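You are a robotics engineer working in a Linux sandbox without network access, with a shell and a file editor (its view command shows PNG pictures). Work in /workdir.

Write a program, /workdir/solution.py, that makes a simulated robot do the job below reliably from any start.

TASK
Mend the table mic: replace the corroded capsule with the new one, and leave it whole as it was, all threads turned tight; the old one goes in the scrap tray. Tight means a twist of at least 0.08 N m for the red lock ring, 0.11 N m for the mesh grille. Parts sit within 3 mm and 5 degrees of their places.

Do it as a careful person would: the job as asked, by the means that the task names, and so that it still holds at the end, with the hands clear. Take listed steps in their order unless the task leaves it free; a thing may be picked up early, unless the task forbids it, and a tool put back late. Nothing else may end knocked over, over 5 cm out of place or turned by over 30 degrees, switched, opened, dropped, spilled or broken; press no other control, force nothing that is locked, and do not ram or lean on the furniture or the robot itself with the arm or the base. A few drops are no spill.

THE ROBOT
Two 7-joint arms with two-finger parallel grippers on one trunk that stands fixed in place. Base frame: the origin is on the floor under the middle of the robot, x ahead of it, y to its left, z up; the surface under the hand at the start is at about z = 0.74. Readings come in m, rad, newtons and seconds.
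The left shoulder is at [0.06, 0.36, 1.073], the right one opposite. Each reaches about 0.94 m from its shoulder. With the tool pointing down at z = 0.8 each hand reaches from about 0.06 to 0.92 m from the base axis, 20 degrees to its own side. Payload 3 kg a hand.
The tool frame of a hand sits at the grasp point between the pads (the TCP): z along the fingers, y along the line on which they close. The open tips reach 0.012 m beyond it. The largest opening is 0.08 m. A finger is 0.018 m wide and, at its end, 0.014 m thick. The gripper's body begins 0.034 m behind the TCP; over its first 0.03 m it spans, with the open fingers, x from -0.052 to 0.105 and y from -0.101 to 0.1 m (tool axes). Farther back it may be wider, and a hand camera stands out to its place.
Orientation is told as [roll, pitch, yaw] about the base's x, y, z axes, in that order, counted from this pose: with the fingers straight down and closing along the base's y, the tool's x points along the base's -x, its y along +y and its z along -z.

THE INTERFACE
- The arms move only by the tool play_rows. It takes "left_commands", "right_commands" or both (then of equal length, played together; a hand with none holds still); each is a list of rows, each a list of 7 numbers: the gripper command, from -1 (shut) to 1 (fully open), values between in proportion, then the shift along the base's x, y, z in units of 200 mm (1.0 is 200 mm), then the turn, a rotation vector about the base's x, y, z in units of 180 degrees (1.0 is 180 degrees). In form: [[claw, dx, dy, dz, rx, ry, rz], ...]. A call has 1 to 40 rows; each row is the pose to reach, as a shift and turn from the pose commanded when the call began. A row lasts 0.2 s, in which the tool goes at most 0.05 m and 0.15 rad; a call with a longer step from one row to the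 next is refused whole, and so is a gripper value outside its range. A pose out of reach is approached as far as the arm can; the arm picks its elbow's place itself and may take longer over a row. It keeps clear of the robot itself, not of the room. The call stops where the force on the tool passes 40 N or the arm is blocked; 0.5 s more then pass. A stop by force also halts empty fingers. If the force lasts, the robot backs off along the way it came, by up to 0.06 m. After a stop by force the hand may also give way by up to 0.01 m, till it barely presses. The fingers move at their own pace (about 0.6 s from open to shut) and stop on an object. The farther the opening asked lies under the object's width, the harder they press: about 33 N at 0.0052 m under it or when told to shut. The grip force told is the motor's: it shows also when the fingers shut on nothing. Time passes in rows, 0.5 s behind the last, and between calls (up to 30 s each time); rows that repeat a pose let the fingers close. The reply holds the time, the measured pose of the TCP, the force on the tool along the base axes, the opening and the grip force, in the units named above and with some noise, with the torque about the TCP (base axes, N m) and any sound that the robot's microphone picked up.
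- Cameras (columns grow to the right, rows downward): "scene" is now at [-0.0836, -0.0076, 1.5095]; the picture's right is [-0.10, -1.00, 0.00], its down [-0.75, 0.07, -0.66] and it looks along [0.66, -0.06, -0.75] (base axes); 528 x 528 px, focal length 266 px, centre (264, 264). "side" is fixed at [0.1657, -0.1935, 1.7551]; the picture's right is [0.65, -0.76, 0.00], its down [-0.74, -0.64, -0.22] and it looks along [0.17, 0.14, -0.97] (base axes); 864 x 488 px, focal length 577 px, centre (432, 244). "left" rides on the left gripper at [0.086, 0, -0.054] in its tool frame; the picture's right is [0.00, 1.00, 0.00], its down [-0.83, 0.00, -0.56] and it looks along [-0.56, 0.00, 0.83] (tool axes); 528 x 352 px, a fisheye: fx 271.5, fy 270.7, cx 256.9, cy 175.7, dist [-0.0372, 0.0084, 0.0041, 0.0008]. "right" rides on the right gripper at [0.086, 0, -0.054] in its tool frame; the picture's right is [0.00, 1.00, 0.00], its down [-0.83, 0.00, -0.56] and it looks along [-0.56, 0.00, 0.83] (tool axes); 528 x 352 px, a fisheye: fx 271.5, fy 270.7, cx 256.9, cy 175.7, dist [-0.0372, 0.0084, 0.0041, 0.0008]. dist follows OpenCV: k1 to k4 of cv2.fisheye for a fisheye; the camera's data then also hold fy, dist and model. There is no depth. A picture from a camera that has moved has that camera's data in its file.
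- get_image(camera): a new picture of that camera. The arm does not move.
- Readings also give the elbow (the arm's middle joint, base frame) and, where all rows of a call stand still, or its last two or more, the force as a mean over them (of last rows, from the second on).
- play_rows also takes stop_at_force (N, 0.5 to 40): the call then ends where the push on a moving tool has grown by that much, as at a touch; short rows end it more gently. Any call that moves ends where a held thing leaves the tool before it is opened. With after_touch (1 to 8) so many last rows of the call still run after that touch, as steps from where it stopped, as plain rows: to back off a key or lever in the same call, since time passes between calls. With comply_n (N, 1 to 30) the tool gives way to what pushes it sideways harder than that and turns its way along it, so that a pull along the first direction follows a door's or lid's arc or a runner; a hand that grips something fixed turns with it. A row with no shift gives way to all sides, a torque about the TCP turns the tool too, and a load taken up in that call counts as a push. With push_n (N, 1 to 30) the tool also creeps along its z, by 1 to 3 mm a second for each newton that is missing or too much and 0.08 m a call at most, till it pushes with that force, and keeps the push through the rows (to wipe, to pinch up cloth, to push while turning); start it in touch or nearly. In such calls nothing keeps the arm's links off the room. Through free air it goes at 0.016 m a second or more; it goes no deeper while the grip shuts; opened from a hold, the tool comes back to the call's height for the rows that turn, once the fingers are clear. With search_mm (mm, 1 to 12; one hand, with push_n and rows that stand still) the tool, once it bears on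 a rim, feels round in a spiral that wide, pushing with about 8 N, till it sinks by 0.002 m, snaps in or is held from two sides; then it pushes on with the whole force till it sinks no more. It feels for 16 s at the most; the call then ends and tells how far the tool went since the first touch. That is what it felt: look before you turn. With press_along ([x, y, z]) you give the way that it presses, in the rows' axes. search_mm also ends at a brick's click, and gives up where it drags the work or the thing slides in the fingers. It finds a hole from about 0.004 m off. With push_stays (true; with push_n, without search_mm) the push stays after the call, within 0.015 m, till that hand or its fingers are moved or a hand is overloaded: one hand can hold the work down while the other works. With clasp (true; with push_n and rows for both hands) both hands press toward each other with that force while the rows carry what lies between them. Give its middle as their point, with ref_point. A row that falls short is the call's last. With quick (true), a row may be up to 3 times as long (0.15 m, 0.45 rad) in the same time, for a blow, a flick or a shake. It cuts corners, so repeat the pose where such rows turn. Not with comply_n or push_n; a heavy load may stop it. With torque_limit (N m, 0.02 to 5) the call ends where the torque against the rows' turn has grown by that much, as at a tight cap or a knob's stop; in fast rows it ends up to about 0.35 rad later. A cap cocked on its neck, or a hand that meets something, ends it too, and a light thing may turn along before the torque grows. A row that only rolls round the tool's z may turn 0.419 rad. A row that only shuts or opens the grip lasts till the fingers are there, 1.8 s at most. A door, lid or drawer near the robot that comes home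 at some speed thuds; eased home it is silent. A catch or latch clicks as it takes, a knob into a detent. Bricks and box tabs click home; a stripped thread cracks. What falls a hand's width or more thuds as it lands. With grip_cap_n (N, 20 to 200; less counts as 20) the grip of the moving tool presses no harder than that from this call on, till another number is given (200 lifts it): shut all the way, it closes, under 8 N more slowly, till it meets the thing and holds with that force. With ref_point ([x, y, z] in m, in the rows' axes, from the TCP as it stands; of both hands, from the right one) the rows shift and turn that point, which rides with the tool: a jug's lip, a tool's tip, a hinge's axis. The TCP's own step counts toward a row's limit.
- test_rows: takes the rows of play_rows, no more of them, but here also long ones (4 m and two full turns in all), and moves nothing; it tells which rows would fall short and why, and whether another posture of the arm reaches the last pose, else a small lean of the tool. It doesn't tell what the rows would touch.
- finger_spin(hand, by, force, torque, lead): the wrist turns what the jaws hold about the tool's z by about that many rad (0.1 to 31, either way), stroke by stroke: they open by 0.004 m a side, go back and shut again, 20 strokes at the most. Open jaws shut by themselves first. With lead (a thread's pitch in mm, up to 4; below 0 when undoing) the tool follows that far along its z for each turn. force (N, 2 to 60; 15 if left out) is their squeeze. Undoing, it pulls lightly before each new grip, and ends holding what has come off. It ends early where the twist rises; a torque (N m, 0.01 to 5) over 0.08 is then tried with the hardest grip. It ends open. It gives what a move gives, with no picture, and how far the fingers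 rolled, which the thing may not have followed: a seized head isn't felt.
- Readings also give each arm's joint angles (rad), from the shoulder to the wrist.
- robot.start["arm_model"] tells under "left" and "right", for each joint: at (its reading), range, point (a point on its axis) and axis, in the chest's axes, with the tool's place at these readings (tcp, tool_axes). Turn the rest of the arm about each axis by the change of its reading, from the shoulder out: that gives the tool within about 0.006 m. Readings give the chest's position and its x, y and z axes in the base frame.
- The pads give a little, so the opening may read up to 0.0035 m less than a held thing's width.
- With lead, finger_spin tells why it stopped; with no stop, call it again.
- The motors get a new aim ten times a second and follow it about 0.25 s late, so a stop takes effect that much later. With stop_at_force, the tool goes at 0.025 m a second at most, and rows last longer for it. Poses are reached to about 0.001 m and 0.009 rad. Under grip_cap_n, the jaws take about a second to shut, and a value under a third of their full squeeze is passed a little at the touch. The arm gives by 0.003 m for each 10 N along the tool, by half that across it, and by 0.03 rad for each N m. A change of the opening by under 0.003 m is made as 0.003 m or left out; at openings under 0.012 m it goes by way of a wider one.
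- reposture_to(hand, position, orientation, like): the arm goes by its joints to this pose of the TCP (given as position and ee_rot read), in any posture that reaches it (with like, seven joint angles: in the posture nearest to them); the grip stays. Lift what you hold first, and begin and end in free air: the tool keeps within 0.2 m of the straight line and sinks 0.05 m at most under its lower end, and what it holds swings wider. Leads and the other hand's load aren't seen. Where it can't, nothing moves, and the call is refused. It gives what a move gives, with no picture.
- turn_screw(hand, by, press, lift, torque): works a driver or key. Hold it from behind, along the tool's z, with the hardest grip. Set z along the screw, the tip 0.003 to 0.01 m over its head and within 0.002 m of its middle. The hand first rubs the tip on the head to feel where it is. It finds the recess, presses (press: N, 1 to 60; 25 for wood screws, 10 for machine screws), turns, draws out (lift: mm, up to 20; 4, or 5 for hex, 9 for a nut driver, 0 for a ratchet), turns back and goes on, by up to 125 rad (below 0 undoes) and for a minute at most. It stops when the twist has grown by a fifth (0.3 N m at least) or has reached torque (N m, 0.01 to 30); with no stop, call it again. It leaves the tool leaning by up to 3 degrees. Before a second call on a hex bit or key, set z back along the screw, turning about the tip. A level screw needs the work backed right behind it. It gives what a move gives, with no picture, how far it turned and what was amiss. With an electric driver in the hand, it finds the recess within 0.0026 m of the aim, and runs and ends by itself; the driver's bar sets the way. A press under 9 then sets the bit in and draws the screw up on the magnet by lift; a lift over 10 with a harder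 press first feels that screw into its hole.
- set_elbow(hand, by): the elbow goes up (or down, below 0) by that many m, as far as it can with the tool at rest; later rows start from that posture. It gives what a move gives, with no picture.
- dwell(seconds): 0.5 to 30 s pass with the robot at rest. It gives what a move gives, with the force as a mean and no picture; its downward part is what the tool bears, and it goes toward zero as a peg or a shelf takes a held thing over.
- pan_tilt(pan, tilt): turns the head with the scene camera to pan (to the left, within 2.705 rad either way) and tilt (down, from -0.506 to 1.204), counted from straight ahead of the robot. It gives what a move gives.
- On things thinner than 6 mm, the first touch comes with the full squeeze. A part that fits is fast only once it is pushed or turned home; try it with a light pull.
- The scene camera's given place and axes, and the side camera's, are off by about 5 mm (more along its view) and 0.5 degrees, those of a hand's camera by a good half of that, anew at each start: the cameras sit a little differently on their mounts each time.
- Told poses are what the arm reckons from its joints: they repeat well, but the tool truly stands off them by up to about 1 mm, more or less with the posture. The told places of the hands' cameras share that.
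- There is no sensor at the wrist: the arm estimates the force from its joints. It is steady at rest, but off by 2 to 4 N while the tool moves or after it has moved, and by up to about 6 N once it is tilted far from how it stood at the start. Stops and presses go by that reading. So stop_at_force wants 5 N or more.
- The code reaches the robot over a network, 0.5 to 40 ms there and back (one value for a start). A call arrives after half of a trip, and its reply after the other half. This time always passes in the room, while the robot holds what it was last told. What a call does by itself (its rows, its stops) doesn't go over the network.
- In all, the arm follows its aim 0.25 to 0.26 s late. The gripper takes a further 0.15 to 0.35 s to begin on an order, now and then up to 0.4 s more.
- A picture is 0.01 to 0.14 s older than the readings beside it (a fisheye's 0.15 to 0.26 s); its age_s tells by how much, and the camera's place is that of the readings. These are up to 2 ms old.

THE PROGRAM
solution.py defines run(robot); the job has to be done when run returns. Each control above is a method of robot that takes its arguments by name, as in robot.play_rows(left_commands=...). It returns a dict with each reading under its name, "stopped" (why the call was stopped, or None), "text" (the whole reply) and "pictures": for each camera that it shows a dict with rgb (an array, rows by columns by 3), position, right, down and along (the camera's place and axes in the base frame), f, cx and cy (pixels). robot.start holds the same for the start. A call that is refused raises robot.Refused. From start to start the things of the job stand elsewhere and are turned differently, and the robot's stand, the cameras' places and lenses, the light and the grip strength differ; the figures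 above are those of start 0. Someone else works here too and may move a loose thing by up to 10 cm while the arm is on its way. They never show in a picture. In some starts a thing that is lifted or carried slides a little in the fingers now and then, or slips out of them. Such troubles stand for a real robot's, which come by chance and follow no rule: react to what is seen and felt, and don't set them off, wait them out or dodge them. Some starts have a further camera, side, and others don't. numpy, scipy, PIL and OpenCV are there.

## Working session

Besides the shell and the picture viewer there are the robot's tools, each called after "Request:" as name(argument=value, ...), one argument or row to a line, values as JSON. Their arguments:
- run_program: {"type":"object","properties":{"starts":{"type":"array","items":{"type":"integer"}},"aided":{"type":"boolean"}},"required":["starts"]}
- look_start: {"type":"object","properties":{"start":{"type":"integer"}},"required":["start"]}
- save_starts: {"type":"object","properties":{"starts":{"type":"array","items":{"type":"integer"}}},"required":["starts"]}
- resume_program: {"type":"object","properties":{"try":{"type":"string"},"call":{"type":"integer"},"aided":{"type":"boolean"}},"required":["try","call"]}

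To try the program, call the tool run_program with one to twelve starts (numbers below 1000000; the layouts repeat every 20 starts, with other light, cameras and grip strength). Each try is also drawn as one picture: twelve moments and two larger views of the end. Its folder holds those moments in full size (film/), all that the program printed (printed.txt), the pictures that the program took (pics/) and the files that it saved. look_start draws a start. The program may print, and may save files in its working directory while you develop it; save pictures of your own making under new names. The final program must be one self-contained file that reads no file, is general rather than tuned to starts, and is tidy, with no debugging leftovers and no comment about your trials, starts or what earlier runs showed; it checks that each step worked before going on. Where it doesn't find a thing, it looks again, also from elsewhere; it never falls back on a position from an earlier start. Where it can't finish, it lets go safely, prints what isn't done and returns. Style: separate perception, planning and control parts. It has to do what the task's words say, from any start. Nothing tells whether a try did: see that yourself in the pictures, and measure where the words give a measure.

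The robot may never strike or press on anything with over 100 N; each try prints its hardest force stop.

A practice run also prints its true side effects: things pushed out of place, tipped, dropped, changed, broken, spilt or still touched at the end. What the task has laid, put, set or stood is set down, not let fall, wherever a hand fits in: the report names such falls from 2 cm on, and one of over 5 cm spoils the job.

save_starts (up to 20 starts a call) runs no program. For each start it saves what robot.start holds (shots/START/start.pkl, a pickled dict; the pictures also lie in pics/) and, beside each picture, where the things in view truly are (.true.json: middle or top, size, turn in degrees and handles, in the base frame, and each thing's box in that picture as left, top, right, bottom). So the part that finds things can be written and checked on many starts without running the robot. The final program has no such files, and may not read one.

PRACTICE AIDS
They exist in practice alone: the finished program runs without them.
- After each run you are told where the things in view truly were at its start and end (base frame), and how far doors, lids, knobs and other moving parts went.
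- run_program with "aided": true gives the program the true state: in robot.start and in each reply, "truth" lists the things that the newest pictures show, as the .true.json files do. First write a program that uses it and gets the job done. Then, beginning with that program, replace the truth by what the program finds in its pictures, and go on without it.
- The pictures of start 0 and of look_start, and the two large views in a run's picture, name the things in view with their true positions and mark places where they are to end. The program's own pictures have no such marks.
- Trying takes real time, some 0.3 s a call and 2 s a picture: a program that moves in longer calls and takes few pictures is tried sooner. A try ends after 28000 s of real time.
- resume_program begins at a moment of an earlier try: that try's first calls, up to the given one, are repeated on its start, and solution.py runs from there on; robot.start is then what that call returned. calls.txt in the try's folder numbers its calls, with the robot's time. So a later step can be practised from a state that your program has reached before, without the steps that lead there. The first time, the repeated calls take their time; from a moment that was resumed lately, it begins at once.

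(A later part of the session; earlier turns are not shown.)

```bash
cd /workdir && cat src/c_percept.py src/c_qfind.py
```

```text
# ======================================================================================
# Perception
# ======================================================================================

def ramp(x, low, high):
    return np.clip((x - low) / (high - low), 0, 1)


def sample(image, pixels):
    """Bilinear look-up of an image at an array of pixels."""
    grid = pixels.reshape(-1, pixels.shape[-2], 2).astype(np.float32)
    values = cv2.remap(image, grid, None, cv2.INTER_LINEAR, borderMode=cv2.BORDER_REPLICATE)
    return values.reshape(pixels.shape[:-1] + image.shape[2:])


def colour_cast(rgb):
    """A hand camera's tint, from the white gripper at the foot of a picture that was taken well above the table."""
    height, width = rgb.shape[:2]
    white = np.median(rgb[-height // 25:, width // 4:-width // 4], axis=(0, 1)) + 5
    return np.clip(white / white.mean(), 0.8, 1.25)


class Photo:
    """What is read from a picture's pixels alone: how well they match each colour, and edges."""

    def __init__(self, rgb):
        rgb = rgb.astype(np.float32)
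        height, width = rgb.shape[:2]
        self.size = np.array([width, height])
        rgb *= 90 / max(np.median(rgb[height // 8:-height // 3, width // 5:-width // 5]), 10)
        self.image = cv2.GaussianBlur(rgb, (0, 0), 0.7)
        soft = cv2.GaussianBlur(rgb, (0, 0), 1.1)
        dx, dy = cv2.Sobel(soft, -1, 1, 0) / 8, cv2.Sobel(soft, -1, 0, 1) / 8
        self.tensor = np.dstack([(dx * dx).sum(2), (dx * dy).sum(2), (dy * dy).sum(2)])
        r, g, b = np.moveaxis(soft, 2, 0)
        warm, red, light = (r - b) / (r + b + 12), (r - g) / (r + g + 12), (r + g + b) / 3
        plain = ramp(warm, -0.19, -0.11) * ramp(warm, 0.2, 0.1)
        yellow = ramp(red, 0.3, 0.2)
        speckle = cv2.blur(np.abs(rgb.mean(2) - cv2.medianBlur(rgb.mean(2), 5)), (3, 3))
        grain = cv2.medianBlur(np.minimum(16 * speckle, 255).astype(np.uint8), 11)
        self.colours = {
            "blue": ramp(warm, -0.09, -0.17),
            "gold": ramp(warm, 0.22, 0.42) * yellow * ramp(light, 25, 40),
            "wood": ramp(warm, 0.05, 0.15) * ramp(warm, 0.5, 0.38) * yellow * ramp(light, 55, 80),
            "olive": ramp(warm, 0.02, 0.08) * ramp(warm, 0.4, 0.27) * yellow * ramp(light, 145, 115),
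            "red": ramp(red, 0.08, 0.2) * ramp(g - b, 0.5 * (r - g), 0.3 * (r - g) - 1e-3),
            "dark": ramp(warm, -0.22, -0.12) * ramp(warm, 0.3, 0.18) * ramp(light, 100, 65),
            "grey": plain * ramp(light, 35, 55),
            "mesh": plain * ramp(grain / (np.median(grain) + 2), 1.4, 2.6),
        }

    def edge_strength(self, pixels, normals):
        """0 to 1: how clearly an edge runs across the normal at each pixel."""
        xx, xy, yy = np.moveaxis(sample(self.tensor, pixels), -1, 0)
        across = np.maximum(xx * normals[..., 0] ** 2 + 2 * xy * normals[..., 0] * normals[..., 1]
                            + yy * normals[..., 1] ** 2, 0)
        return np.sqrt(across) / (np.sqrt(across) + 6) * (across / (xx + yy + 1e-3)) ** 2

    def nearest_edges(self, pixels, normals, reach):
        """For each pixel, the offset along its normal of the best edge within reach, and a weight."""
        step = 0.25
        offsets = np.arange(-reach - 1, reach + 1.01, step)
        line = pixels[:, None] + normals[:, None] * offsets[:, None]
        along = (normals[:, ::-1] * [-1, 1])[:, None]
        profile = sum(sample(self.image, line + k * along) for k in (-1.3, 0, 1.3)) / 3
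        slope = np.linalg.norm(profile[:, 4:] - profile[:, :-4], axis=2)
        offsets, inner = offsets[3:-3], slope[:, 1:-1]
        merit = inner * (inner >= slope[:, 2:]) * (inner >= slope[:, :-2]) * np.exp(-0.5 * (offsets / reach) ** 2)
        rows, best = np.arange(len(pixels)), merit.argmax(1)
        level_ = 0.75 * inner[rows, best][:, None]
        crest = np.maximum(inner - level_, 0) * (np.abs(offsets - offsets[best][:, None]) <= 1)
        found = (crest * offsets).sum(1) / (crest.sum(1) + 1e-9)
        return found, ramp(inner[rows, best], 2, 12) * (merit[rows, best] > 0)


class View:
    """A picture with its camera's place, and the hands that may stand in the way."""

    def __init__(self, picture, hands=(), error=np.zeros(6), photo=None):
        self.picture, self.hands, self.error = picture, hands, error
        self.photo = photo or Photo(picture["rgb"])
        told = Rotation.from_matrix(np.array([picture[k] for k in ("right", "down", "along")]).T).as_matrix()
        self.eye = picture["position"] + told @ error[:3]
        self.axes = told @ rotation(error[3:])
        self.focal = np.array([picture["f"], picture.get("fy", picture["f"])])
        self.centre = np.array([picture["cx"], picture["cy"]])
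        self.height_doubt = 0.5 * MM if error.any() else 5 * MM

    def corrected(self, by):
        return View(self.picture, self.hands, self.error + by, self.photo)

    def _image_radius(self, angle):
        if self.picture.get("model") != "fisheye":
            return np.tan(np.minimum(angle, 1.5))
        return angle * np.polyval([*self.picture["dist"][::-1], 1], angle ** 2)

    def project(self, points):
        local = (points - self.eye) @ self.axes
        off_axis = np.hypot(local[..., 0], local[..., 1]) + 1e-12
        scale = self._image_radius(np.arctan2(off_axis, local[..., 2])) / off_axis
        return self.centre + self.focal * local[..., :2] * scale[..., None]

    def on_plane(self, pixels, z):
        """Where the rays of pixels meet the level plane at height z."""
        flat = (pixels - self.centre) / self.focal
        angles = np.linspace(0, 1.45, 400)
        angle = np.interp(np.linalg.norm(flat, axis=-1, keepdims=True), self._image_radius(angles), angles)
        rays = np.concatenate([unit(flat) * np.sin(angle), np.cos(angle)], -1) @ self.axes.T
        return self.eye + rays * (z - self.eye[2]) / np.minimum(rays[..., 2:], -1e-3)

    def pixel_size(self, point):
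        return np.linalg.norm(point - self.eye) / self.focal[0]

    def shows(self, points, bodies=()):
        pixels = self.project(points)
        seen = ((pixels > 4) & (pixels < self.photo.size - 5)).all(-1)
        for blocker in (*self.hands, *bodies):
            seen[seen] = ~blocker.hides(points[seen], self.eye)
        return seen

    def outline(self, body, bodies, spacing=3.0):
        """The visible outline of a body: its points, and its normals in the picture."""
        points, tangents = body.outline(self.eye, spacing * self.pixel_size(body.middle))
        seen = self.shows(points, bodies)
        points, tangents = points[seen], tangents[seen]
        along = unit(self.project(points + 1e-5 * tangents) - self.project(points))
        return points, along[:, ::-1] * [1, -1]

    def spill(self, body, colour):
        """How much of a colour there is just outside a body's silhouette."""
        hull = cv2.convexHull(np.round(self.project(body.cloud())).astype(np.int32))
        outside = cv2.fillConvexPoly(np.ones(self.photo.size[::-1], np.uint8), hull, 0)
        band = np.abs(cv2.distanceTransform(outside, cv2.DIST_L2, 3) - 3.5) < 1.5
        return self.photo.colours[colour][band].sum() / (band.sum() + 1)

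    def likeness(self, bodies, shifts, others=()):
        """How well the bodies, moved together by each of the shifts, explain edges and colours."""
        edges, colours = [], []
        for body in bodies:
            points, normals = self.outline(body, [*bodies, *others], 4.0)
            if len(points):
                edges.append(self.photo.edge_strength(self.project(points + shifts[:, None]), normals))
            points, names = body.skin(self.eye, max(5 * self.pixel_size(body.middle), body.shape.radius / 5))
            seen = self.shows(points, [*bodies, *others])
            for name in set(names[seen]):
                pixels = self.project(points[seen & (names == name)] + shifts[:, None])
                colours.append(sample(self.photo.colours[name], pixels))
        if not colours or sum(e.shape[1] for e in edges) < 12:
            return np.zeros(len(shifts))
        return np.hstack(edges).mean(1) * (0.25 + 0.75 * np.hstack(colours).mean(1))


def fit(scene, sigma, reaches=(3, 2, 1.5, 1.5)):
    """Adjusts parameters, 0 +- sigma at first, till the outlines of a scene lie on its pictures' edges.

    scene(x) lists (view, bodies to fit, other bodies in the way).
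    Returns x and the share of the outlines that found an edge.
    """
    sigma = np.asarray(sigma, float)
    x = np.zeros(len(sigma))
    for reach in reaches:
        marks, weights = [], []
        for i, (view, bodies, others) in enumerate(scene(x)):
            for j, body in enumerate(bodies):
                points, normals = view.outline(body, [*bodies, *others])
                if len(points):
                    pixels = view.project(points)
                    offsets, weight = view.photo.nearest_edges(pixels, normals, reach)
                    marks.append((i, j, body.axis, points - body.base, normals, (pixels * normals).sum(1) + offsets))
                    weights.append(weight)
        if not marks:
            return x, 0.0

        def misfit(x):
            moved, gaps = scene(x), []
            for i, j, axis, points, normals, edge in marks:
                view, body = moved[i][0], moved[i][1][j]
                pixels = view.project(body.base + points @ swing(axis, body.axis).T)
                gaps.append((pixels * normals).sum(1) - edge)
            return np.concatenate(gaps)

        gaps, weights = misfit(x), np.concatenate(weights)
        slopes = np.stack([(misfit(x + d) - gaps) / 1e-6 for d in 1e-6 * np.eye(len(x))], 1)
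        change = np.zeros(len(x))
        for _ in range(6):
            trust = weights / (1 + ((gaps + slopes @ change) / (0.35 * reach)) ** 2) ** 2
            change = -np.linalg.solve(slopes.T @ (slopes * trust[:, None]) + np.diag(sigma ** -2),
                                      slopes.T @ (trust * gaps) + x / sigma ** 2)
        x = x + change
    return x, np.mean((weights > 0.2) & (np.abs(gaps + slopes @ change) < 0.8))


def square(reach, step):
    """Level shifts on a square grid."""
    ticks = step * np.arange(-round(reach / step), round(reach / step) + 1)
    return np.array([(x, y, 0.0) for x in ticks for y in ticks])


def top_view(view, colour, centre, reach, cell):
    """A colour map laid onto the level plane through centre; returns it and its cells' places."""
    ticks = np.arange(-reach, reach, cell)
    places = centre + np.stack([*np.meshgrid(ticks, ticks), np.zeros((len(ticks),) * 2)], -1)
    pixels = view.project(places)
    inside = ((pixels > 0) & (pixels < view.photo.size - 1)).all(-1)
    return sample(view.photo.colours[colour], pixels) * inside, places


def patches(mask, smallest):
    """The connected patches of a mask, largest first, as masks."""
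    _, labels, stats, _ = cv2.connectedComponentsWithStats(mask.astype(np.uint8))
    areas = stats[1:, cv2.CC_STAT_AREA]
    return [labels == i + 1 for i in np.argsort(-areas)[:8] if areas[i] >= smallest]


def find_slabs(view, colour, centre, reach, cell):
    """The rectangles that coloured patches cover on a level plane, largest first."""
    share, places = top_view(view, colour, centre, reach, cell)
    mask = cv2.morphologyEx((share > 0.5).astype(np.uint8), cv2.MORPH_OPEN, np.ones((3, 3)))
    for patch in patches(mask, (0.04 / cell) ** 2):
        (x, y), size, angle = cv2.minAreaRect(places[patch][:, :2].astype(np.float32))
        heading = angle * DEG + (size[0] > size[1]) * np.pi / 2
        if patch.sum() * cell ** 2 > 0.55 * size[0] * size[1]:
            yield Slab([x, y, centre[2]], (heading + np.pi / 2) % np.pi - np.pi / 2, np.sort(size) / 2)


def find_board(view, height):
    slabs = find_slabs(view, "blue", np.array([0.55, 0.0, height]), 0.75, 3 * MM)
    return next((slab for slab in slabs if 0.12 < slab.half[0] < 0.2 and 0.24 < slab.half[1] < 0.36), None)


def find_tray(view, bench):
    for slab in find_slabs(view, "red", bench.board.centre + UP * bench.TRAY_RIM * 0.7, 0.45, 1.5 * MM):
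        surplus = slab.half - bench.TRAY_HALF
        if (surplus > -4 * MM).all() and (surplus < 10 * MM).all() and bench.board.margin(slab.centre) > -0.12:
            return Slab(slab.centre, slab.heading, bench.TRAY_HALF)
    return None


def match_mic(view, bench, guesses, others, height_doubt):
    """Fits the mic to a view from the best of some guesses; returns its place, its likeness and the edge share."""
    rated = []
    for guess in guesses:
        shifts = square(12 * MM, max(1.3 * view.pixel_size(guess), 0.7 * MM))
        mic, *parts = stack = bench.stack(guess)
        likeness = (view.likeness([mic], shifts, [*parts, *others]) + view.likeness(stack, shifts, others)) / 2
        rated.append((likeness.max(), guess + shifts[likeness.argmax()]))
    likeness, guess = max(rated, key=lambda pair: pair[0])
    x, share = fit(lambda x: [(view, bench.stack(guess + x), others)], [3 * MM, 3 * MM, height_doubt])
    NOTE("mic", likeness, share, x)
    return guess + x, likeness, share


def find_mic(view, bench, others=()):
    """The middle of the mic's foot, a dark disc on the blue board, or None."""
    cell = 2.5 * MM
    dark, places = top_view(view, "dark", bench.board.centre, 0.42, cell)
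    blue, _ = top_view(view, "blue", bench.board.centre, 0.42, cell)
    radius = np.hypot(*np.mgrid[-28:29, -28:29]) * cell
    disc, rim = (radius < 0.053) & (radius > 0.03), (radius > 0.058) & (radius < 0.07)
    merit = cv2.filter2D(dark, -1, disc / disc.sum()) * cv2.filter2D(blue, -1, rim / rim.sum())
    merit *= bench.board.margin(places) > -0.02
    guesses = [places.reshape(-1, 3)[merit.argmax()]]
    guesses += [] if bench.mic is None else [np.r_[bench.mic[:2], bench.board.centre[2]]]
    rises = (0,) if view.error.any() else np.arange(-15, 16, 5) * MM
    guesses = [view.on_plane(view.project(guess), guess[2] + rise) for guess in guesses for rise in rises]
    mic, likeness, share = match_mic(view, bench, guesses, others, view.height_doubt)
    expected = bench.mic is not None and apart(mic, bench.mic) < 4 * MM
    in_sight = max(view.shows(body.cloud()).mean() for body in bench.stack(mic)) > 0.3
    return mic if in_sight and likeness > 0.2 and share > (0.35 if expected else 0.45) else None


def resting_axes(name):
    """The ways in which a thing can rest on a level top."""
    if name not in PARTS:
        return [UP]
    slope = PARTS[name].slope
    lying = [level(heading) * np.cos(slope) + UP * np.sin(slope) for heading in np.arange(0, TURN, 12 * DEG)]
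    return [UP, -UP, *lying]


def coloured_spots(view, bench, name, colour):
    """Pixels in the middle of patches of a colour that no known thing accounts for."""
    mask = cv2.morphologyEx((view.photo.colours[colour] > 0.5).astype(np.uint8), cv2.MORPH_OPEN, np.ones((3, 3)))
    places = view.on_plane(np.stack([columns, rows], 1), bench.board.centre[2])
    keep = bench.board.margin(places) > {"grey": 0.004, "mesh": -0.07, "olive": -0.07}.get(colour, -0.25)
    keep &= (bench.before_leaflet(places) > -0.03) & (bench.board.local(places)[:, 0] > -bench.board.half[0] - 0.07)
    if bench.tray and colour == "red":
        keep &= bench.tray.margin(view.on_plane(np.stack([columns, rows], 1), bench.tray.centre[2])) < -0.008
    keep[keep] = view.shows(places[keep], bench.bodies(but=name))
    mask[rows[~keep], columns[~keep]] = 0
    spots = []
    for patch in patches(mask, 12):
        spot = np.argwhere(patch).mean(0)[::-1]
        area = patch.sum() * view.pixel_size(view.on_plane(spot, bench.board.centre[2])) ** 2
        size = area / (2 * SHAPES[name].radius * SHAPES[name].height)
        if 0.12 < size < 5:
            spots.append((abs(np.log(size)), spot))
    return cheapest(spots)[:3]


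def refine(view, body, others):
    """Fits a resting thing closely to the picture; returns it and how well it matches, 1 for a clear match."""
    turns = np.zeros((2, 3)) if body.stands else np.array([UP, np.cross(UP, body.axis)])

    def moved(x):
        return body.moved(x[:3], x[3:] @ turns)

    x, share = fit(lambda x: [(view, [moved(x)], others)], [3 * MM, 3 * MM, view.height_doubt / 3, 0.15, 0.01])
    body, colour = moved(x), colour_of(body.name)
    match = share * view.likeness([body], np.zeros((1, 3)), others)[0] / CLEAR_MATCH[body.name]
    match *= 1 if colour == "grey" else 1 - 2 * view.spill(body, colour)
    return body, match * ramp(view.shows(body.cloud(), others).mean(), 0.4, 0.8)


def colour_of(name):
    return PARTS[name].colour if name in PARTS else "wood"


def find_thing(view, bench, name, enough=1.0):
    """A loose thing that rests on the board or the table, or None."""
    colour, known, others = colour_of(name), bench.loose.get(name), bench.bodies(but=name)
    spots = coloured_spots(view, bench, name, colour)
    spots += coloured_spots(view, bench, name, "mesh") if name == "grille" else []
    guesses = [known] if known else []
    for spot, axis in itertools.product(spots, resting_axes(name)):
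        place = view.on_plane(spot, bench.board.centre[2] + 0.01)
        body = Body(name, place, axis)
        body = body.moved(UP * (bench.ground(place) - body.lowest))
        points, colours = body.skin(view.eye, body.shape.radius / 4)
        if (colours == colour).any():
            middle = points[colours == colour].mean(0)
            guesses.append(body.moved(view.on_plane(spot, middle[2]) - middle))
    rated = []
    for body in guesses:
        shifts = square(0.45 * body.shape.radius, max(1.3 * view.pixel_size(body.middle), body.shape.radius / 18))
        near = [other for other in others if apart(other.middle, body.middle) < 0.2]
        likeness = view.likeness([body], shifts, near)
        rated.append((-likeness.max(), body.moved(shifts[likeness.argmax()])))
    chosen = [rated.pop(0)[1]] if known else []
    for rest, count in ((-1, 1), (0, 3), (1, 2)):
        chosen += [body for body in cheapest(rated) if round(body.axis[2]) == rest][:count]
    fitted = [refine(view, body, others) for body in chosen]
    merits = [match * (1.4 if known and body.rests_like(known) else 1) for body, match in fitted]
    DRAW((fitted, colour, others))
    NOTE(name, [(round(float(m), 1), b.axis.round(1).tolist()) for b, m in fitted if m > 0.5 * max(merits)])
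    return fitted[np.argmax(merits)][0] if fitted and max(merits) > enough else None


def height_on_mic(view, bench, name):
    """How far over its seat a part sits that has slid squarely down onto the mic, or None if it has not."""
    others = [body for body in bench.stack() if body.name != name]
    rises = np.arange(-2, 22, 0.5) * MM
    rated = [(view.likeness([bench.seated(name, group.mean())], np.outer(group - group.mean(), UP), others), group)
             for group in np.array_split(rises, 4)]
    likeness, rise = max((row.max(), group[row.argmax()]) for row, group in rated)
    x, share = fit(lambda x: [(view, [bench.seated(name, rise).moved(x)], others)], [0.4 * MM, 0.4 * MM, 2 * MM])
    NOTE("on mic", name, likeness, share, (rise + x[2]) * 1000, x * 1000)
    return rise + x[2] if likeness * share > 0.08 and not sticks(name, rise + x[2]) else None


def find_on_mic(view, bench, name):
    """A part that has fallen onto the mic, squarely or cocked, or None."""
    stack, seated = bench.stack(), bench.seated(name)
    sideways = np.outer(np.arange(-6, 7, 1.5) * MM, unit(np.cross(UP, seated.middle - view.eye)))
    shifts = (sideways[:, None] + np.outer(np.arange(-6, 6) * MM, UP)).reshape(-1, 3)
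    tilts = [tilt for tilt in np.arange(12, 61, 12) * DEG if seated.shape.height / 2 * np.sin(tilt) < 16 * MM]
    turns = [np.zeros(3)] + [level(way) * tilt for tilt in tilts for way in np.arange(0, TURN, 0.25 / np.sin(tilt))]
    highest, rated = bench.top() - (10 * MM if name == "grille" else 0), []
    for rise, turn in itertools.product(np.arange(4 * MM, bench.hover_place()[2] - seated.base[2], 12 * MM), turns):
        body = seated.moved(UP * rise, turn)
        likeness = view.likeness([body], shifts, stack) * (body.lowest + shifts[:, 2] < highest)
        rated.append((-likeness.max(), body.moved(shifts[likeness.argmax()])))
    fitted = []
    for guess in cheapest(rated)[:4]:
        sigma = [1.5 * MM] * 3 + [4 * DEG] * 3
        x, share = fit(lambda x, guess=guess: [(view, [guess.moved(x[:3], x[3:])], stack)], sigma)
        body = guess.moved(x[:3], x[3:])
        fitted.append((share * view.likeness([body], np.zeros((1, 3)), stack)[0] / CLEAR_MATCH[name], body))
    match, body = max(fitted, key=lambda pair: pair[0])
    NOTE("fallen on mic", name, match, (body.middle - seated.middle) * 1000, np.degrees(angle_between(body.axis, UP)))
    DRAW(body)
    return body if match > (1.6 if name == "grille" else 1) else None


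def mic_is_lifted(view, bench, lift, held):
    """Whether the mic's foot has come up along with the hand."""
    rises = np.arange(-1 * MM, lift + 2 * MM, 1 * MM)
    shifts = np.vstack([square(1.5 * MM, 0.75 * MM) + UP * rise for rise in rises])
    likeness = view.likeness([Body("mic", bench.mic)], shifts, [held])
    NOTE("lifted", likeness.max(), shifts[likeness.argmax()] * 1000)
    return shifts[likeness.argmax(), 2] > lift / 2


def calibrate(views, mics, bench):
    """From views of the mic, finds how a hand camera sits off its told place, and where the mic is.

    Pictures tell little of height, so the board's is kept unless they clearly gainsay it.
    Returns None if the views do not agree.
    """
    system = np.vstack([np.hstack([np.eye(3), -view.axes]) for view in views])
    first = np.linalg.lstsq(system, np.concatenate(mics), rcond=None)[0]
    mic, error = first[:3], np.r_[first[3:], 0, 0, 0]
    wobble = [0.15 * MM if abs(view.hands[0].pose.angles[1]) < 5 * DEG else 0.4 * MM for view in views]

    def scene(x):
        return [(view.corrected(error + x[:6] + np.r_[own, 0, 0, 0]), bench.stack(mic + x[6:9]), ())
                for view, own in zip(views, x[9:].reshape(-1, 3))]

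    for height_doubt in (3 * MM, 0.01 * MM):
        sigma = [3 * MM] * 3 + [0.3 * DEG] * 3 + [3 * MM, 3 * MM, height_doubt] + list(np.repeat(wobble, 3))
        x, share = fit(scene, sigma, (3, 2, 2, 1.5, 1.5))
        error, mic = error + x[:6], mic + x[6:9]
        NOTE("calibration", error * 1000, mic, share, np.abs(x[9:]).max() * 1000)
        rise = UP * (bench.board.centre - mic)[2]
        if abs(rise[2]) > 10 * MM:
            break
        error, mic = error + np.r_[rise @ views[1].axes, 0, 0, 0], mic + rise
    return (error, mic) if share > 0.55 and np.abs(x[9:]).max() < 1.5 * MM else None


def find_in_hand(views, pinch, body, stack):
    """Looks for a held part that may have slid and tipped between the pads.

    Returns it as the first view, the holding hand's, and the last view each place it, and its likeness.
    """
    ticks = np.arange(-15, 16) * 0.8 * MM
    rises = np.arange(12 * MM, -min(body.shape.height - PARTS[body.name].free, 22 * MM), -0.8 * MM)
    slides = ticks[:, None, None] * unit(np.cross(pinch, UP)) + rises[:, None] * UP
    shifts = (slides[..., None, :] + np.outer([-0.7, 0, 0.7], pinch) * MM).reshape(-1, 3)
    rated = []
    for tip in np.arange(-28, 29, 4) * DEG:
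        tipped = body.moved(np.zeros(3), pinch * tip)
        maps = [view.likeness([tipped], shifts, stack).reshape(len(ticks), -1, 3).max(2) for view in views]
        likeness = np.sqrt(cv2.dilate(maps[0], np.ones((7, 5))) * maps[-1])
        likeness *= 1 - 6 * np.minimum(np.linalg.norm(slides, axis=-1), 12 * MM) - 0.2 * abs(tip)
        best = slides.reshape(-1, 3)[likeness.argmax()]
        near = maps[0] * (np.abs(slides - best)[..., 2] < 2 * MM) * (apart(slides, best) < 3 * MM)
        rated.append((tipped.moved(slides.reshape(-1, 3)[near.argmax()]), tipped.moved(best), likeness.max()))
    return max(rated, key=lambda entry: entry[2])


def is_in_hand(view, pinch, body):
    """Whether the holding hand's view shows the foam between the pads."""
    likeness = find_in_hand([view], pinch, body, [])[-1]
    NOTE("in hand", likeness)
    return likeness > 0.45


def sight_mating(view, bench, mic, body, pinch, leeway):
    """Fits the mic and a held part to one view; returns the part's offset from the mic, its axis and the edge share."""
    frame = np.array([pinch, np.cross(UP, pinch), UP])

    def scene(x):
        part = body.moved(x[6:9] @ frame, x[9:] @ frame[:2])
        return [(view.corrected(np.r_[0, 0, 0, x[:3]]), [*bench.stack(mic + x[3:6]), part], ())]

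    sigma = [0.15 * DEG] * 3 + [1.5 * MM] * 3 + [leeway * MM, 2 * MM, 2 * MM, 2 * DEG, leeway * DEG]
    x, share = fit(scene, sigma, (2.5, 2, 1.5, 1.5))
    DRAW(scene(x))
    bodies = scene(x)[0][1]
    return bodies[-1].base - bodies[0].base, bodies[-1].axis, share


def measure_mating(own, other, bench, pose, body):
    """Places a held part and the mic against each other, by the holding hand's view and another.

    A picture tells little of depth, so each view is trusted only across its line of sight.
    Returns the mic's place and the part, or None.
    """
    mics = [None, find_mic(other, bench, [body])]
    if mics[1] is None:
        return None
    mics[0], _, share = match_mic(own, bench, [mics[1] + UP * rise * MM for rise in range(-3, 4)], [body], 1 * MM)
    if share < 0.35:
        return None
    across = np.array([unit(np.cross(UP, body.base - view.eye)) for view in (own, other)])
    shift = across[0] * ((mics[0] - mics[1]) @ across[0]) + UP * (bench.mic - mics[1])[2]
    other, mics[1] = other.corrected(np.r_[shift @ other.axes, 0, 0, 0]), mics[1] + shift
    pinch, leeway = pose.axes[:, 1], 0.01 if PARTS[body.name].squash else 1
    *parts, likeness = find_in_hand([own, other], pinch, body, bench.stack(mics[1]))
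    offsets, axes, shares = map(np.array, zip(*[sight_mating(view, bench, mic, part, pinch, leeway)
                                                for view, mic, part in zip((own, other), mics, parts)]))
    NOTE("mating", likeness, shares, offsets.ravel() * 1000, (mics[0] - mics[1]) * 1000)
    if likeness < 0.15 or shares.mean() < 0.4:
        return None
    offset, axis = (np.r_[np.linalg.solve(across[:, :2], (across * seen).sum(1)), seen[1, 2]]
                    for seen in (offsets, axes))
    return mics[1], Body(body.name, mics[1] + offset, axis)
```

```bash
cd /workdir && cat src/c_rplan.py src/d_control.py
```

```text
# ======================================================================================
# Planning
# ======================================================================================

Plan = namedtuple("Plan", ["arm", "poses", "opening"], defaults=[Hand.WIDEST])

HOVER = 55 * MM  # how far the hand stands back from a thing while it looks at it
LEEWAY = 15 * MM  # how much wider than a thing the fingers open


def strain(arm, pose):
    """How awkward a pose is for an arm: about 0 when it is easy, 1 at the end of its reach."""
    upper_arm, forearm_length, wrist_offset, hand_length = 0.327, 0.393, 0.088, 0.207
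    x, _, z = pose.axes.T
    flange = pose.position - hand_length * z - arm.shoulder
    wrist = flange - wrist_offset * level(heading_of(flange))
    span = np.linalg.norm(wrist)
    dip = np.arccos(np.clip((span ** 2 + forearm_length ** 2 - upper_arm ** 2) / (2 * span * forearm_length), 0, 1))
    along, below = wrist / span, unit(wrist * wrist[2] / span ** 2 - UP)
    forearm = np.cos(dip - 0.1) * along + np.sin(dip - 0.1) * below
    bend = z @ (np.cos(dip - 0.1) * below - np.sin(dip - 0.1) * along)
    back = unit(z * (forearm @ z) - forearm)
    span = np.linalg.norm(flange + wrist_offset * back)
    roll = np.arctan2(np.cross(x, back) @ z, x @ back)
    roll += TURN * np.round((pose.yaw - heading_of(flange) - roll) / TURN)
    to_limit = min(roll - arm.roll_range[0], arm.roll_range[1] - roll)
    across = max(-arm.sign * pose.position[1], -arm.sign * (flange + arm.shoulder)[1])
    to_other_arm = apart(flange + arm.shoulder, arm.shoulder * [1, -1, 1])
    return max(abs(span - 0.46) / 0.25, (0.6 - bend) / 0.42, 1.1 - to_limit, (across - 0.2) / 0.08,
               (0.3 - to_other_arm) / 0.07)


def yaws(arm, position, step, through=0.0):
    """Evenly spaced yaws that the wrist allows at a position."""
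    low, high = arm.yaw_range(position, 0.1)
    return through + step * np.arange(np.ceil((low - through) / step), (high - through) / step)


def backed_off(pose, distance=HOVER):
    return pose.shifted(-distance * pose.axes[:, 2])


def grip_pose(body, yaw, pitch=0.0):
    """The pose that grips a part and leaves its lower end free."""
    axes = Pose(body.base, yaw, pitch).axes
    if abs(axes[:, 1] @ body.axis) > 0.7:
        return Pose(body.middle, yaw, pitch)
    if body.is_upside_down:
        return Pose(body.point(max(0.46 * body.shape.height, 9 * MM) - Hand.extent(axes, body.axis)), yaw, pitch)
    return Pose(body.point(PARTS[body.name].free + Hand.extent(axes, -body.axis)), yaw, pitch)


def span_between_pads(body, pose):
    across = abs(pose.axes[:, 1] @ body.axis)
    return across * body.shape.height + np.sqrt(max(1 - across ** 2, 0)) * 2 * body.shape.radius


def grips_deep_enough(body, pose):
    """Whether the fingertips reach below the top of a standing part or the axis of a lying one."""
    brink = body.middle[2] + body.stands * body.shape.height / 2
    return pose.position[2] - Hand.extent(pose.axes, -UP) < brink - 4 * MM


def gripped(body, pose):
    """How a part lies in the tool frame once the pads have centred it, and its width there."""
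    held = body.in_tool(pose)
    by_its_ends = abs(held.axis[1]) > 0.7
    axis = unit(held.axis * ([0, 1, 0] if by_its_ends else [1, 0, 1]))
    width = 2 * body.shape.radius - 1 * MM if body.is_upside_down else PARTS[body.name].width
    width = body.shape.height if by_its_ends else width
    return Body(body.name, held.middle * [1, 0, 1] - axis * body.shape.height / 2, axis), width


class Obstacles:
    """All that a hand has to keep clear of."""

    MARGINS = np.array([1.5, 2, 1.5, 2, 7, 10]) * MM
    GROUND_MARGINS = np.array([0.5, 2, 0.5, 2, 4, 10]) * MM
    TRUNK_FRONT = 0.05

    def __init__(self, bench, bodies, hands=()):
        self.bench = bench
        self.things = np.vstack([body.cloud() for body in bodies] + [bench.tray_cloud(), np.zeros(3)])
        self.hands = np.vstack([hand.cloud() for hand in hands] + [np.zeros(3)])

    def ground_clearance(self, corners):
        return ((corners[..., 2] - self.bench.ground(corners, 8 * MM)).min(1) - self.GROUND_MARGINS).min()

    def clearance(self, pose, opening, held=None):
        """The least room left round a hand and its load; negative if there is too little."""
        hand = Hand(pose, opening)
        corners = hand.corners()
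        if self.ground_clearance(corners) < 0:
            return -1.0
        gaps = [(hand.distances(self.things) - self.MARGINS).min(), hand.distances(self.hands).min() - 20 * MM,
                self.bench.before_leaflet(corners).min() - 10 * MM, corners[..., 0].min() - self.TRUNK_FRONT]
        if held:
            gaps.append(held.in_base(pose).distance(self.things).min() - 2 * MM)
        return min(gaps)

    def allow(self, poses, opening, held=None, room=0.0):
        path = poses[:1] + between(poses, 0.025, 0.2)
        return all(self.clearance(pose, opening, held) >= room for pose in path[::-1])


class Planner:
    """Proposes plans, best first: the poses of a step, from the one at which it begins."""

    def __init__(self, bench, arms):
        self.bench, self.arms = bench, arms
        self.missed_grasps = []

    def safe_height(self, pose, held):
        """The height of the TCP at which hand and load pass over everything."""
        lowest = Hand(pose, Hand.WIDEST).corners()[..., 2].min()
        if held:
            lowest = min(lowest, held.in_base(pose).lowest)
        return pose.position[2] - lowest + self.bench.top() + 22 * MM

    def from_above(self, pose, held=None):
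        return [pose.at_height(max(pose.position[2], self.safe_height(pose, held))), pose]

    def passages(self, start, goal, held):
        """Ways from one pose to another: up, across and down; leaning on the way, or upright."""
        upright = [Pose(pose.position, pose.yaw) for pose in (start, goal)]
        for stops in ([start, goal], [start, *upright, goal]):
            height = max(self.safe_height(pose, held) for pose in [start, *between(stops, 1, 0.2)])
            yield [pose.at_height(max(height, pose.position[2])) for pose in stops] + [goal]

    def routes(self, arm, goal):
        """An arm's ways to a goal that keep clear of the other hand."""
        if arm.aim.is_near(goal, 15 * MM, 15 * DEG):
            return [[goal]]
        obstacles = Obstacles(self.bench, [], [other.hand for other in self.arms if other is not arm])
        room = min(0, obstacles.clearance(self.from_above(arm.aim, arm.held)[0], Hand.WIDEST) - 1 * MM)
        return (route for route in self.passages(arm.aim, goal, arm.held)
                if obstacles.allow(route[:-1], Hand.WIDEST, room=room))

    def escapes(self, arm):
        """Poses high over the table to which an arm may rise, straight up or aslant."""
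        obstacles = Obstacles(self.bench, self.bench.bodies())
        for room, ahead, outward in itertools.product((0.2, 0.15, 0.1), (0, 0.12), (0, 0.12)):
            high = arm.aim.at_height(self.safe_height(arm.aim, arm.held) + room).shifted([ahead, arm.sign * outward, 0])
            if not (ahead or outward) or obstacles.allow([arm.aim, high], arm.opening, arm.held):
                yield high

    def looks(self, arms, target, distance, yaw, pitch):
        """Poses for a picture of a place, as near to the wanted yaw and pitch as may be."""
        obstacles, rated = Obstacles(self.bench, self.bench.bodies()), []
        for arm, less in itertools.product(arms, np.arange(0, 1.01, 1 / 3)):
            for choice in yaws(arm, target, 20 * DEG, yaw):
                pose = Hand.looking_at(target, distance, choice, pitch * (1 - less))
                pose = self.from_above(pose)[0]
                effort = strain(arm, pose)
                if effort < 0.97:
                    rated.append((effort ** 4 + less + 2 * abs(choice - yaw), Plan(arm, [pose])))
        return (plan for plan in cheapest(rated) if obstacles.allow(plan.poses, plan.opening))

    def grasps(self, arms, body, turns, pitches, most_effort):
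        """Grasps of a loose part at some pitches and, if it lies, at some turns from its heading."""
        obstacles, rated = Obstacles(self.bench, self.bench.bodies(but=body.name)), []
        for arm, pitch in itertools.product(arms, pitches):
            choices = yaws(arm, body.middle, 15 * DEG) if body.stands else np.concatenate(
                [yaws(arm, body.middle, TURN, heading_of(body.axis) + turn) for turn in turns])
            for yaw in choices:
                pose = grip_pose(body, yaw, pitch)
                hand = Hand(pose, span_between_pads(body, pose) + LEEWAY)
                pose = pose.shifted(UP * max(1.3 * MM - obstacles.ground_clearance(hand.corners()), 0))
                effort = max(strain(arm, stop) for stop in (*self.from_above(pose), backed_off(pose)))
                if effort < most_effort and grips_deep_enough(body, pose):
                    skew = 0 if body.stands else abs(np.sin(2 * (yaw - heading_of(body.axis))))
                    away = 0 if arm.aim.is_near(backed_off(pose), 15 * MM, 4 * DEG) else 0.25
                    missed = sum(pose.is_near(miss, 15 * MM, 10 * DEG) for miss in self.missed_grasps)
                    cost = effort ** 4 + 1.5 * abs(pitch - pitches[0]) + skew + away + 0.05 * abs(yaw - arm.aim.yaw)
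                    cost += missed + 5 * (hand.opening > Hand.WIDEST) + 0.6 * arms.index(arm)
                    rated.append((cost, (arm, pose)))
        for leeway, room in ((LEEWAY, 4 * MM), (0.6 * LEEWAY, 0)):
            for arm, pose in cheapest(rated):
                opening = min(span_between_pads(body, pose) + leeway, Hand.WIDEST)
                if obstacles.allow([*self.from_above(backed_off(pose)), pose], opening, room=room) \
                        and obstacles.allow(self.from_above(pose), opening, room=room):
                    yield Plan(arm, [backed_off(pose), pose], opening)

    def grasps_to_carry(self, arms, body):
        turns = (np.arange(4)[:, None] * 90 + [0, -14, 14, -28, 28]).ravel() * DEG
        return self.grasps(arms, body, turns, np.array([0, 12, -12, 24, -22, 34, -29, 44, 54]) * DEG, 1.35)

    def grasps_to_mount(self, arms, body):
        """Grasps from which the part can be put on the mic without being set down in between."""
        pitches = [0] if body.is_upside_down else [0, 12, -12, 24] if body.stands else [34, 28, 22, 16]
        for plan in self.grasps(arms, body, [0.0], np.array(pitches) * DEG, 0.97):
            if body.is_upside_down or next(self.mountings(plan.arm, *gripped(body, plan.poses[-1])), None):
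                yield plan

    def lies_well(self, arms, body):
        """Whether a part could be picked up for mounting from here, even after rolling a little."""
        rolled = [body.moved(np.zeros(3), UP * turn) for turn in (0, -0.3, 0.3)]
        return all(next(self.grasps_to_mount(arms, place), None) for place in rolled)

    def liftings(self, arm, body):
        """Grasps along the axis of a part that is cocked on the mic."""
        tilt, rated = angle_between(body.axis, UP), []
        for sign in (1, -1):
            for yaw in yaws(arm, body.middle, TURN, heading_of(sign * body.axis)):
                pose = grip_pose(body, yaw, sign * tilt)
                opening = 2 * body.shape.radius + 1.5 * LEEWAY
                rated.append((strain(arm, pose), Plan(arm, [backed_off(pose), pose], opening)))
        obstacles = Obstacles(self.bench, self.bench.bodies())
        return (plan for plan in cheapest(rated) if obstacles.allow(plan.poses, plan.opening))

    def offerings(self, arm):
        """Poses in which a hand holds a part out to the other one."""
        for x, spin in itertools.product((0.46, 0.5), (-45, 45)):
            place = np.array([x, 0.0, self.bench.top() + 0.13])
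            axes = rotation([0, spin * DEG, 0]) @ Pose(place, 0, 0, -arm.sign * 90 * DEG).axes
            yield Plan(arm, [Pose.of(place, axes, 0)])

    def takings(self, arm, giver):
        """Ways to take a part from the far end, with the fingers across those that hold it."""
        body, (x, y, z), rated = giver.load, giver.pose.axes.T, []
        place = body.point(PARTS[body.name].free + Hand.TIP + 2 * MM)
        for side in (1, -1):
            pose = Pose.of(place, np.array([side * y, side * x, -z]).T, 0)
            rated.append((abs(pose.yaw), Plan(arm, [backed_off(pose, 0.12), pose], 2 * body.shape.radius + LEEWAY)))
        return cheapest(rated)

    def mountings(self, arm, held, width):
        """Ways to lower a held part onto the mic."""
        bench, rated = self.bench, []
        seat = bench.seated(held.name).base
        for yaw in yaws(arm, seat, 15 * DEG):
            poses = [carrying(held, base, yaw) for base in (bench.hover_place(), seat)]
            effort = max(strain(arm, pose) for pose in poses)
            tilt = angle_between(poses[0].axes[:, 2], -UP)
            if effort < 0.95 and (tilt < 0.5 or arm.sign * poses[0].axes[1, 2] < -0.3):
                rated.append((effort ** 4 + 0.3 * abs(yaw + arm.sign * min(tilt * 1.4, 1.5)), poses))
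        obstacles = Obstacles(bench, [bench.stack()[0]] + [b for b in bench.loose.values() if b.name != held.name])
        for hover, home in cheapest(rated):
            if obstacles.allow([hover, home, backed_off(home)], width + LEEWAY, room=-1.5 * MM):
                yield Plan(arm, [hover, home, backed_off(home)])

    def watchings(self, arm, plan):
        """Poses from which an arm sees the other one's mounting from the side."""
        bench, rated = self.bench, []
        hands = [Hand(pose, plan.arm.hand.opening) for pose in plan.poses]
        target = bench.hover_place() - UP * 25 * MM
        marks = bench.hover_place() + np.array([(0, 0, -12), *[15 * level(a) for a in range(6)]]) * MM
        for yaw, pitch, distance in itertools.product(yaws(arm, target, 15 * DEG), (-42, -32, -20, -5),
                                                      (0.18, 0.21, 0.24, 0.27, 0.3)):
            if arm.sign * np.sin(yaw) < -0.3:
                pose = Hand.looking_at(target, distance, yaw, pitch * DEG)
                hidden = hands[0].hides(marks, pose.to_base(Hand.CAMERA)).mean()
                effort, across = strain(arm, pose), abs(np.sin(yaw - plan.poses[0].yaw))
                if effort < 0.95 and across > 0.4:
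                    rated.append((effort ** 4 + hidden + 5 * distance / across + pitch / 200, pose))
        obstacles = Obstacles(bench, bench.bodies(), hands)
        return (Plan(arm, [pose]) for pose in cheapest(rated)
                if obstacles.allow(self.from_above(pose), Hand.WIDEST, room=2 * MM))

    def settings_down(self, arm, spots, suits=lambda body: True):
        """Ways to set a held part down, as it was picked up, at one of some (cost, place) pairs."""
        bench, held, rated = self.bench, arm.held, []
        for cost, spot in spots:
            for yaw in yaws(arm, spot, 30 * DEG, bench.board.heading):
                pose = Pose(spot, yaw, *arm.held_lean)
                body = held.in_base(pose)
                pose = pose.shifted((spot - body.middle) * [1, 1, 0] + UP * (bench.ground(spot) - body.lowest))
                effort = max(strain(arm, pose), strain(arm, backed_off(pose)))
                if effort < 0.95:
                    rated.append((cost + 4 * effort ** 4 + 0.1 * abs(yaw - arm.aim.yaw), pose))
        obstacles = Obstacles(bench, bench.bodies())
        for (leeway, room), pose in itertools.product(((LEEWAY, 5 * MM), (0.6 * LEEWAY, 0)), cheapest(rated)):
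            poses, opening = self.from_above(pose.shifted(UP * 2 * MM), held), arm.held_width + leeway
            if obstacles.allow(poses, opening, held, room) and suits(held.in_base(pose)) \
                    and obstacles.allow([poses[1], backed_off(pose)], opening):
                yield Plan(arm, [poses[0], pose, backed_off(pose)], opening)

    def free_spots(self, name, to_clear=None):
        """Places on the board, each with a cost for being in the way, above all of a place to be cleared."""
        bench = self.bench
        spots = bench.board.grid(0.025, 0.045)
        cost = 2 * apart(spots, bench.mic) + 1.5 * ramp(bench.board.local(spots)[:, 0], 0.07, 0.16)
        cost += (4 if name == "grille" else 1.5) * ramp(bench.board.local(spots)[:, 0], 0.02, -0.11)
        cost += 10 * ramp(bench.tray.margin(spots), -0.05, -0.03)
        if to_clear is not None:
            cost += 30 * ramp(apart(spots, to_clear), 0.21, 0.15)
        if name != "new capsule":
            cost += 3 * ramp(bench.mic[1] - spots[:, 1], -0.08, 0.02)
        things = [(body.name, body.middle) for body in [bench.stack()[0], *bench.loose.values()]]
        for other, place in things + [("tray", bench.tray.centre)]:
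            room = 0.15 if {name, other} & {"mic", "grille", "new capsule"} else 0.085
            cost += (room / (apart(spots, place) + 1e-3)) ** 4
        return [(cost[i], spots[i]) for i in np.argsort(cost)[:80]]


# ======================================================================================
# Control
# ======================================================================================

class Arm:
    """One arm: turns poses into rows and keeps track of what it was told, holds and reads."""

    MAX_ROWS = 40
    HOME_JOINTS = [-0.4, -0.5, 0.0, 2.5, 0.0, 1.15, -0.4]

    def __init__(self, robot, side, sounds):
        self.robot, self.side, self.sounds = robot, side, sounds
        self.sign = 1 if side == "left" else -1
        self.reply = robot.start
        model = robot.start["arm_model"][side]
        chest = np.array(robot.start["chest axes"]).T
        self.shoulder = robot.start["chest position"] + chest @ model["point"][0]
        self.roll_range = np.sort(self.sign * np.array(model["range"][6]))
        self.home = Pose(self.shoulder + [0.36, self.sign * 0.15, 0.02], 0.0)
        self.camera_error, self.position_error = np.zeros(6), np.zeros(3)
        self.tint = colour_cast(robot.start["pictures"][side]["rgb"])
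        self.opening = Hand.WIDEST
        self.held, self.held_width, self.held_lean = None, 0.0, np.zeros(2)
        position = np.array(self.read("position"))
        self.aim = Pose(position, heading_of(position - self.shoulder) + self.sign * self.read("joint angles")[6])
        self.aim = self.pose

    def read(self, name):
        return self.reply[f"{self.side}_{name}"]

    @property
    def pose(self):
        axes = Rotation.from_euler("xyz", self.read("ee_rot")).as_matrix() @ FINGERS_DOWN
        return Pose.of(self.read("position") - self.position_error, axes, self.aim.yaw)

    @property
    def hand(self):
        return Hand(self.pose, self.read("width"))

    @property
    def load(self):
        return self.held.in_base(self.pose)

    @property
    def is_home(self):
        return self.aim.is_near(self.home, 0.02, 0.1)

    @property
    def is_wound_up(self):
        """Whether the shoulder joints have drifted far against each other, which costs reach."""
        return abs(self.read("joint angles")[2]) > 1.0

    def unwind(self):
        """From high over the table, goes home by its joints and takes up the usual posture again."""
        with contextlib.suppress(self.robot.Refused):
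            self.reply = self.robot.reposture_to(hand=self.side, position=self.home.position.tolist(),
                                                 orientation=[0.0, 0.0, 0.0], like=self.HOME_JOINTS)
            self.aim = self.home
            self.aim = self.pose

    def correct_position(self, error):
        """Takes off all further readings how far the arm misjudges its place."""
        self.position_error = self.position_error + error
        self.aim = self.aim.shifted(-error)

    def yaw_range(self, position, margin):
        """The yaws that the wrist allows at a position."""
        return heading_of(position - self.shoulder) + self.roll_range + [margin, -margin]

    def picture(self):
        picture = self.robot.get_image(camera=self.side)["pictures"][self.side]
        return {**picture, "rgb": picture["rgb"] / self.tint, "position": picture["position"] - self.position_error}

    def _rows(self, path):
        rows, last = [], np.zeros(3)
        for pose, opening in path:
            turn = Rotation.from_matrix(pose.axes @ self.aim.axes.T).as_rotvec()
            last = min((turn + k * TURN * unit(turn) for k in (0, -1, 1)), key=lambda t: np.linalg.norm(t - last))
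            row = 2 * opening / Hand.WIDEST - 1, *(pose.position - self.aim.position) / 0.2, *last / np.pi
            rows.append([float(value) for value in row])
        return {f"{self.side}_commands": rows}

    def _steady(self, poses):
        return [(pose, self.opening) for pose in poses]

    def _play(self, path, **options):
        """Plays rows of (pose, opening); returns why they were stopped, or None."""
        while path:
            piece = path[:self.MAX_ROWS]
            self.reply = self.robot.play_rows(**self._rows(piece), **options)
            self.sounds += re.findall(r"snap|pop", " ".join(re.findall(r"heard.*", self.reply["text"])))
            stopped, short = self.reply["stopped"], "out of reach" in self.reply["text"]
            self.aim, self.opening = piece[-1]
            if stopped or short:
                axes = self.pose.axes
                self.aim = min((pose for pose, _ in piece), key=lambda pose: np.linalg.norm(pose.axes - axes))
                self.aim = self.pose
            if self.held and not self.feels(self.held.name):
                raise self.loss()
            if short:
                raise Setback(f"the {self.side} hand fell short of a pose")
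            if stopped and "left the tool" not in stopped:
                return stopped
            path = path[int(re.search(r"row (\d+)", stopped)[1]) if stopped else len(piece):]
            if stopped and path:
                path = self._steady(between([self.aim, path[0][0]], 0.02, 0.1)) + path[1:]
        return None

    def loss(self):
        body, self.held = self.load, None
        return Lost(body, f"the {body.name} slipped out of the fingers")

    def reaches(self, poses):
        path = self._steady(between([self.aim, *poses], 0.25, 0.6))
        try:
            return len(path) <= self.MAX_ROWS and "short" not in self.robot.test_rows(**self._rows(path))["text"]
        except self.robot.Refused:
            return False

    def go(self, *poses, step=0.04, rest=0, learn=0.3):
        """Moves through free air and rests for some rows; learns a share of how far it ends off its aim."""
        path = []
        for start, end in zip([self.aim, *poses], poses):
            if end is poses[-1] or not start.is_near(end, 0.5 * MM, 0.5 * DEG):
                path += path[-1:] + between([start, end], step, 0.14)
        stopped = self._play(self._steady(path + path[-1:] * rest))
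        if stopped:
            raise Setback(f"the {self.side} hand was {stopped}")
        self.aim = self.aim.toward(self.pose, learn)

    def settle(self, goal):
        """Comes to rest at a nearby pose as exactly as the joints allow."""
        for _ in range(3):
            if apart(self.pose.position, goal.position) < 0.45 * MM and self.pose.is_near(goal, 1 * MM, 0.5 * DEG):
                return
            self.go(goal, step=0.008, rest=2, learn=0.7)

    def feel(self, goal, force=7.0, step=5 * MM):
        """Moves until it meets something; returns whether it did."""
        return bool(self._play(self._steady(between([self.aim, goal], step, 0.05)), stop_at_force=force))

    def touch(self, goal, step=5 * MM):
        """Like feel, but makes sure that a stop was no whim of the force reading."""
        for _ in range(4):
            start = self.aim
            if not self.feel(goal, step=step):
                return False
            if start.is_near(self.aim, 1.5 * MM, 1):
                break
            step = min(step, 1.5 * MM)
        return True

    def reach_for(self, name, pose):
        """Feels its way to the pose in which it is to grip a part."""
        if self.touch(pose) and not self.aim.is_near(pose, 2.5 * MM, 1):
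            raise Setback(f"the fingers met something on their way to the {name}")

    def set_opening(self, opening):
        """Opens or shuts the fingers, and lets go of what they held; returns the width reached."""
        self.held = None
        if abs(min(opening, Hand.WIDEST) - self.opening) > 1 * MM:
            self._play([(self.aim, min(opening, Hand.WIDEST))])
        return self.read("width")

    def feels(self, name, least=9 * MM, most=Hand.WIDEST):
        """Whether the fingers bear on a part, with their opening in some range; a soft part cannot be felt."""
        return bool(PARTS[name].squash) or (least < self.read("width") < most and self.read("gripper_force") > 0.35)

    def shut_on(self, name, width=None):
        """Grips a part, gently if it is soft, and makes sure that it is there."""
        part, before = PARTS[name], self.opening
        width = width or part.width
        self.set_opening(width - part.squash if part.squash else 0)
        if part.squash:
            self._play(self._steady([self.aim] * 2))
        if not self.feels(name, width - 3.5 * MM, width + 2 * SHAPES[name].radius - part.width + 3 * MM):
            self.set_opening(before)
            raise Setback(f"the fingers did not close on the {name}")

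    def hold(self, held, lean=(0.0, 0.0)):
        """Takes note of a part in the fingers, given in the tool frame, and of the lean at which it would rest."""
        self.held, self.held_width, self.held_lean = held, self.read("width"), lean

    def roll_back(self, pose, opening):
        """Opens, and rolls to a pose on the same upright axis."""
        start = pose.yawed(self.aim.yaw)
        path = [self.aim, *between([self.aim, start], 5 * MM, 0.05), *between([start, pose], 1, 0.41)]
        if self._play([(p, opening) for p in path]):
            raise Setback(f"the {self.side} hand met something while it rolled back")

    def twist(self, pose, rate, **options):
        """Rolls to a pose on the same upright axis by rate a row; returns whether it was stopped."""
        start = pose.yawed(self.aim.yaw)
        path = between([self.aim, start], 5 * MM, 0.05) + between([start, pose], 1, rate)
        return bool(self._play(self._steady(path), **options))

    def torque(self):
        """The twist on the resting hand about the upright."""
        return self.read("wrist_torque")[2]

    def release_twist(self, opening):
        """Opens the fingers without moving the arm; returns the twist that they bore."""
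        loaded = self.torque()
        self.set_opening(opening)
        return loaded - self.torque()
```

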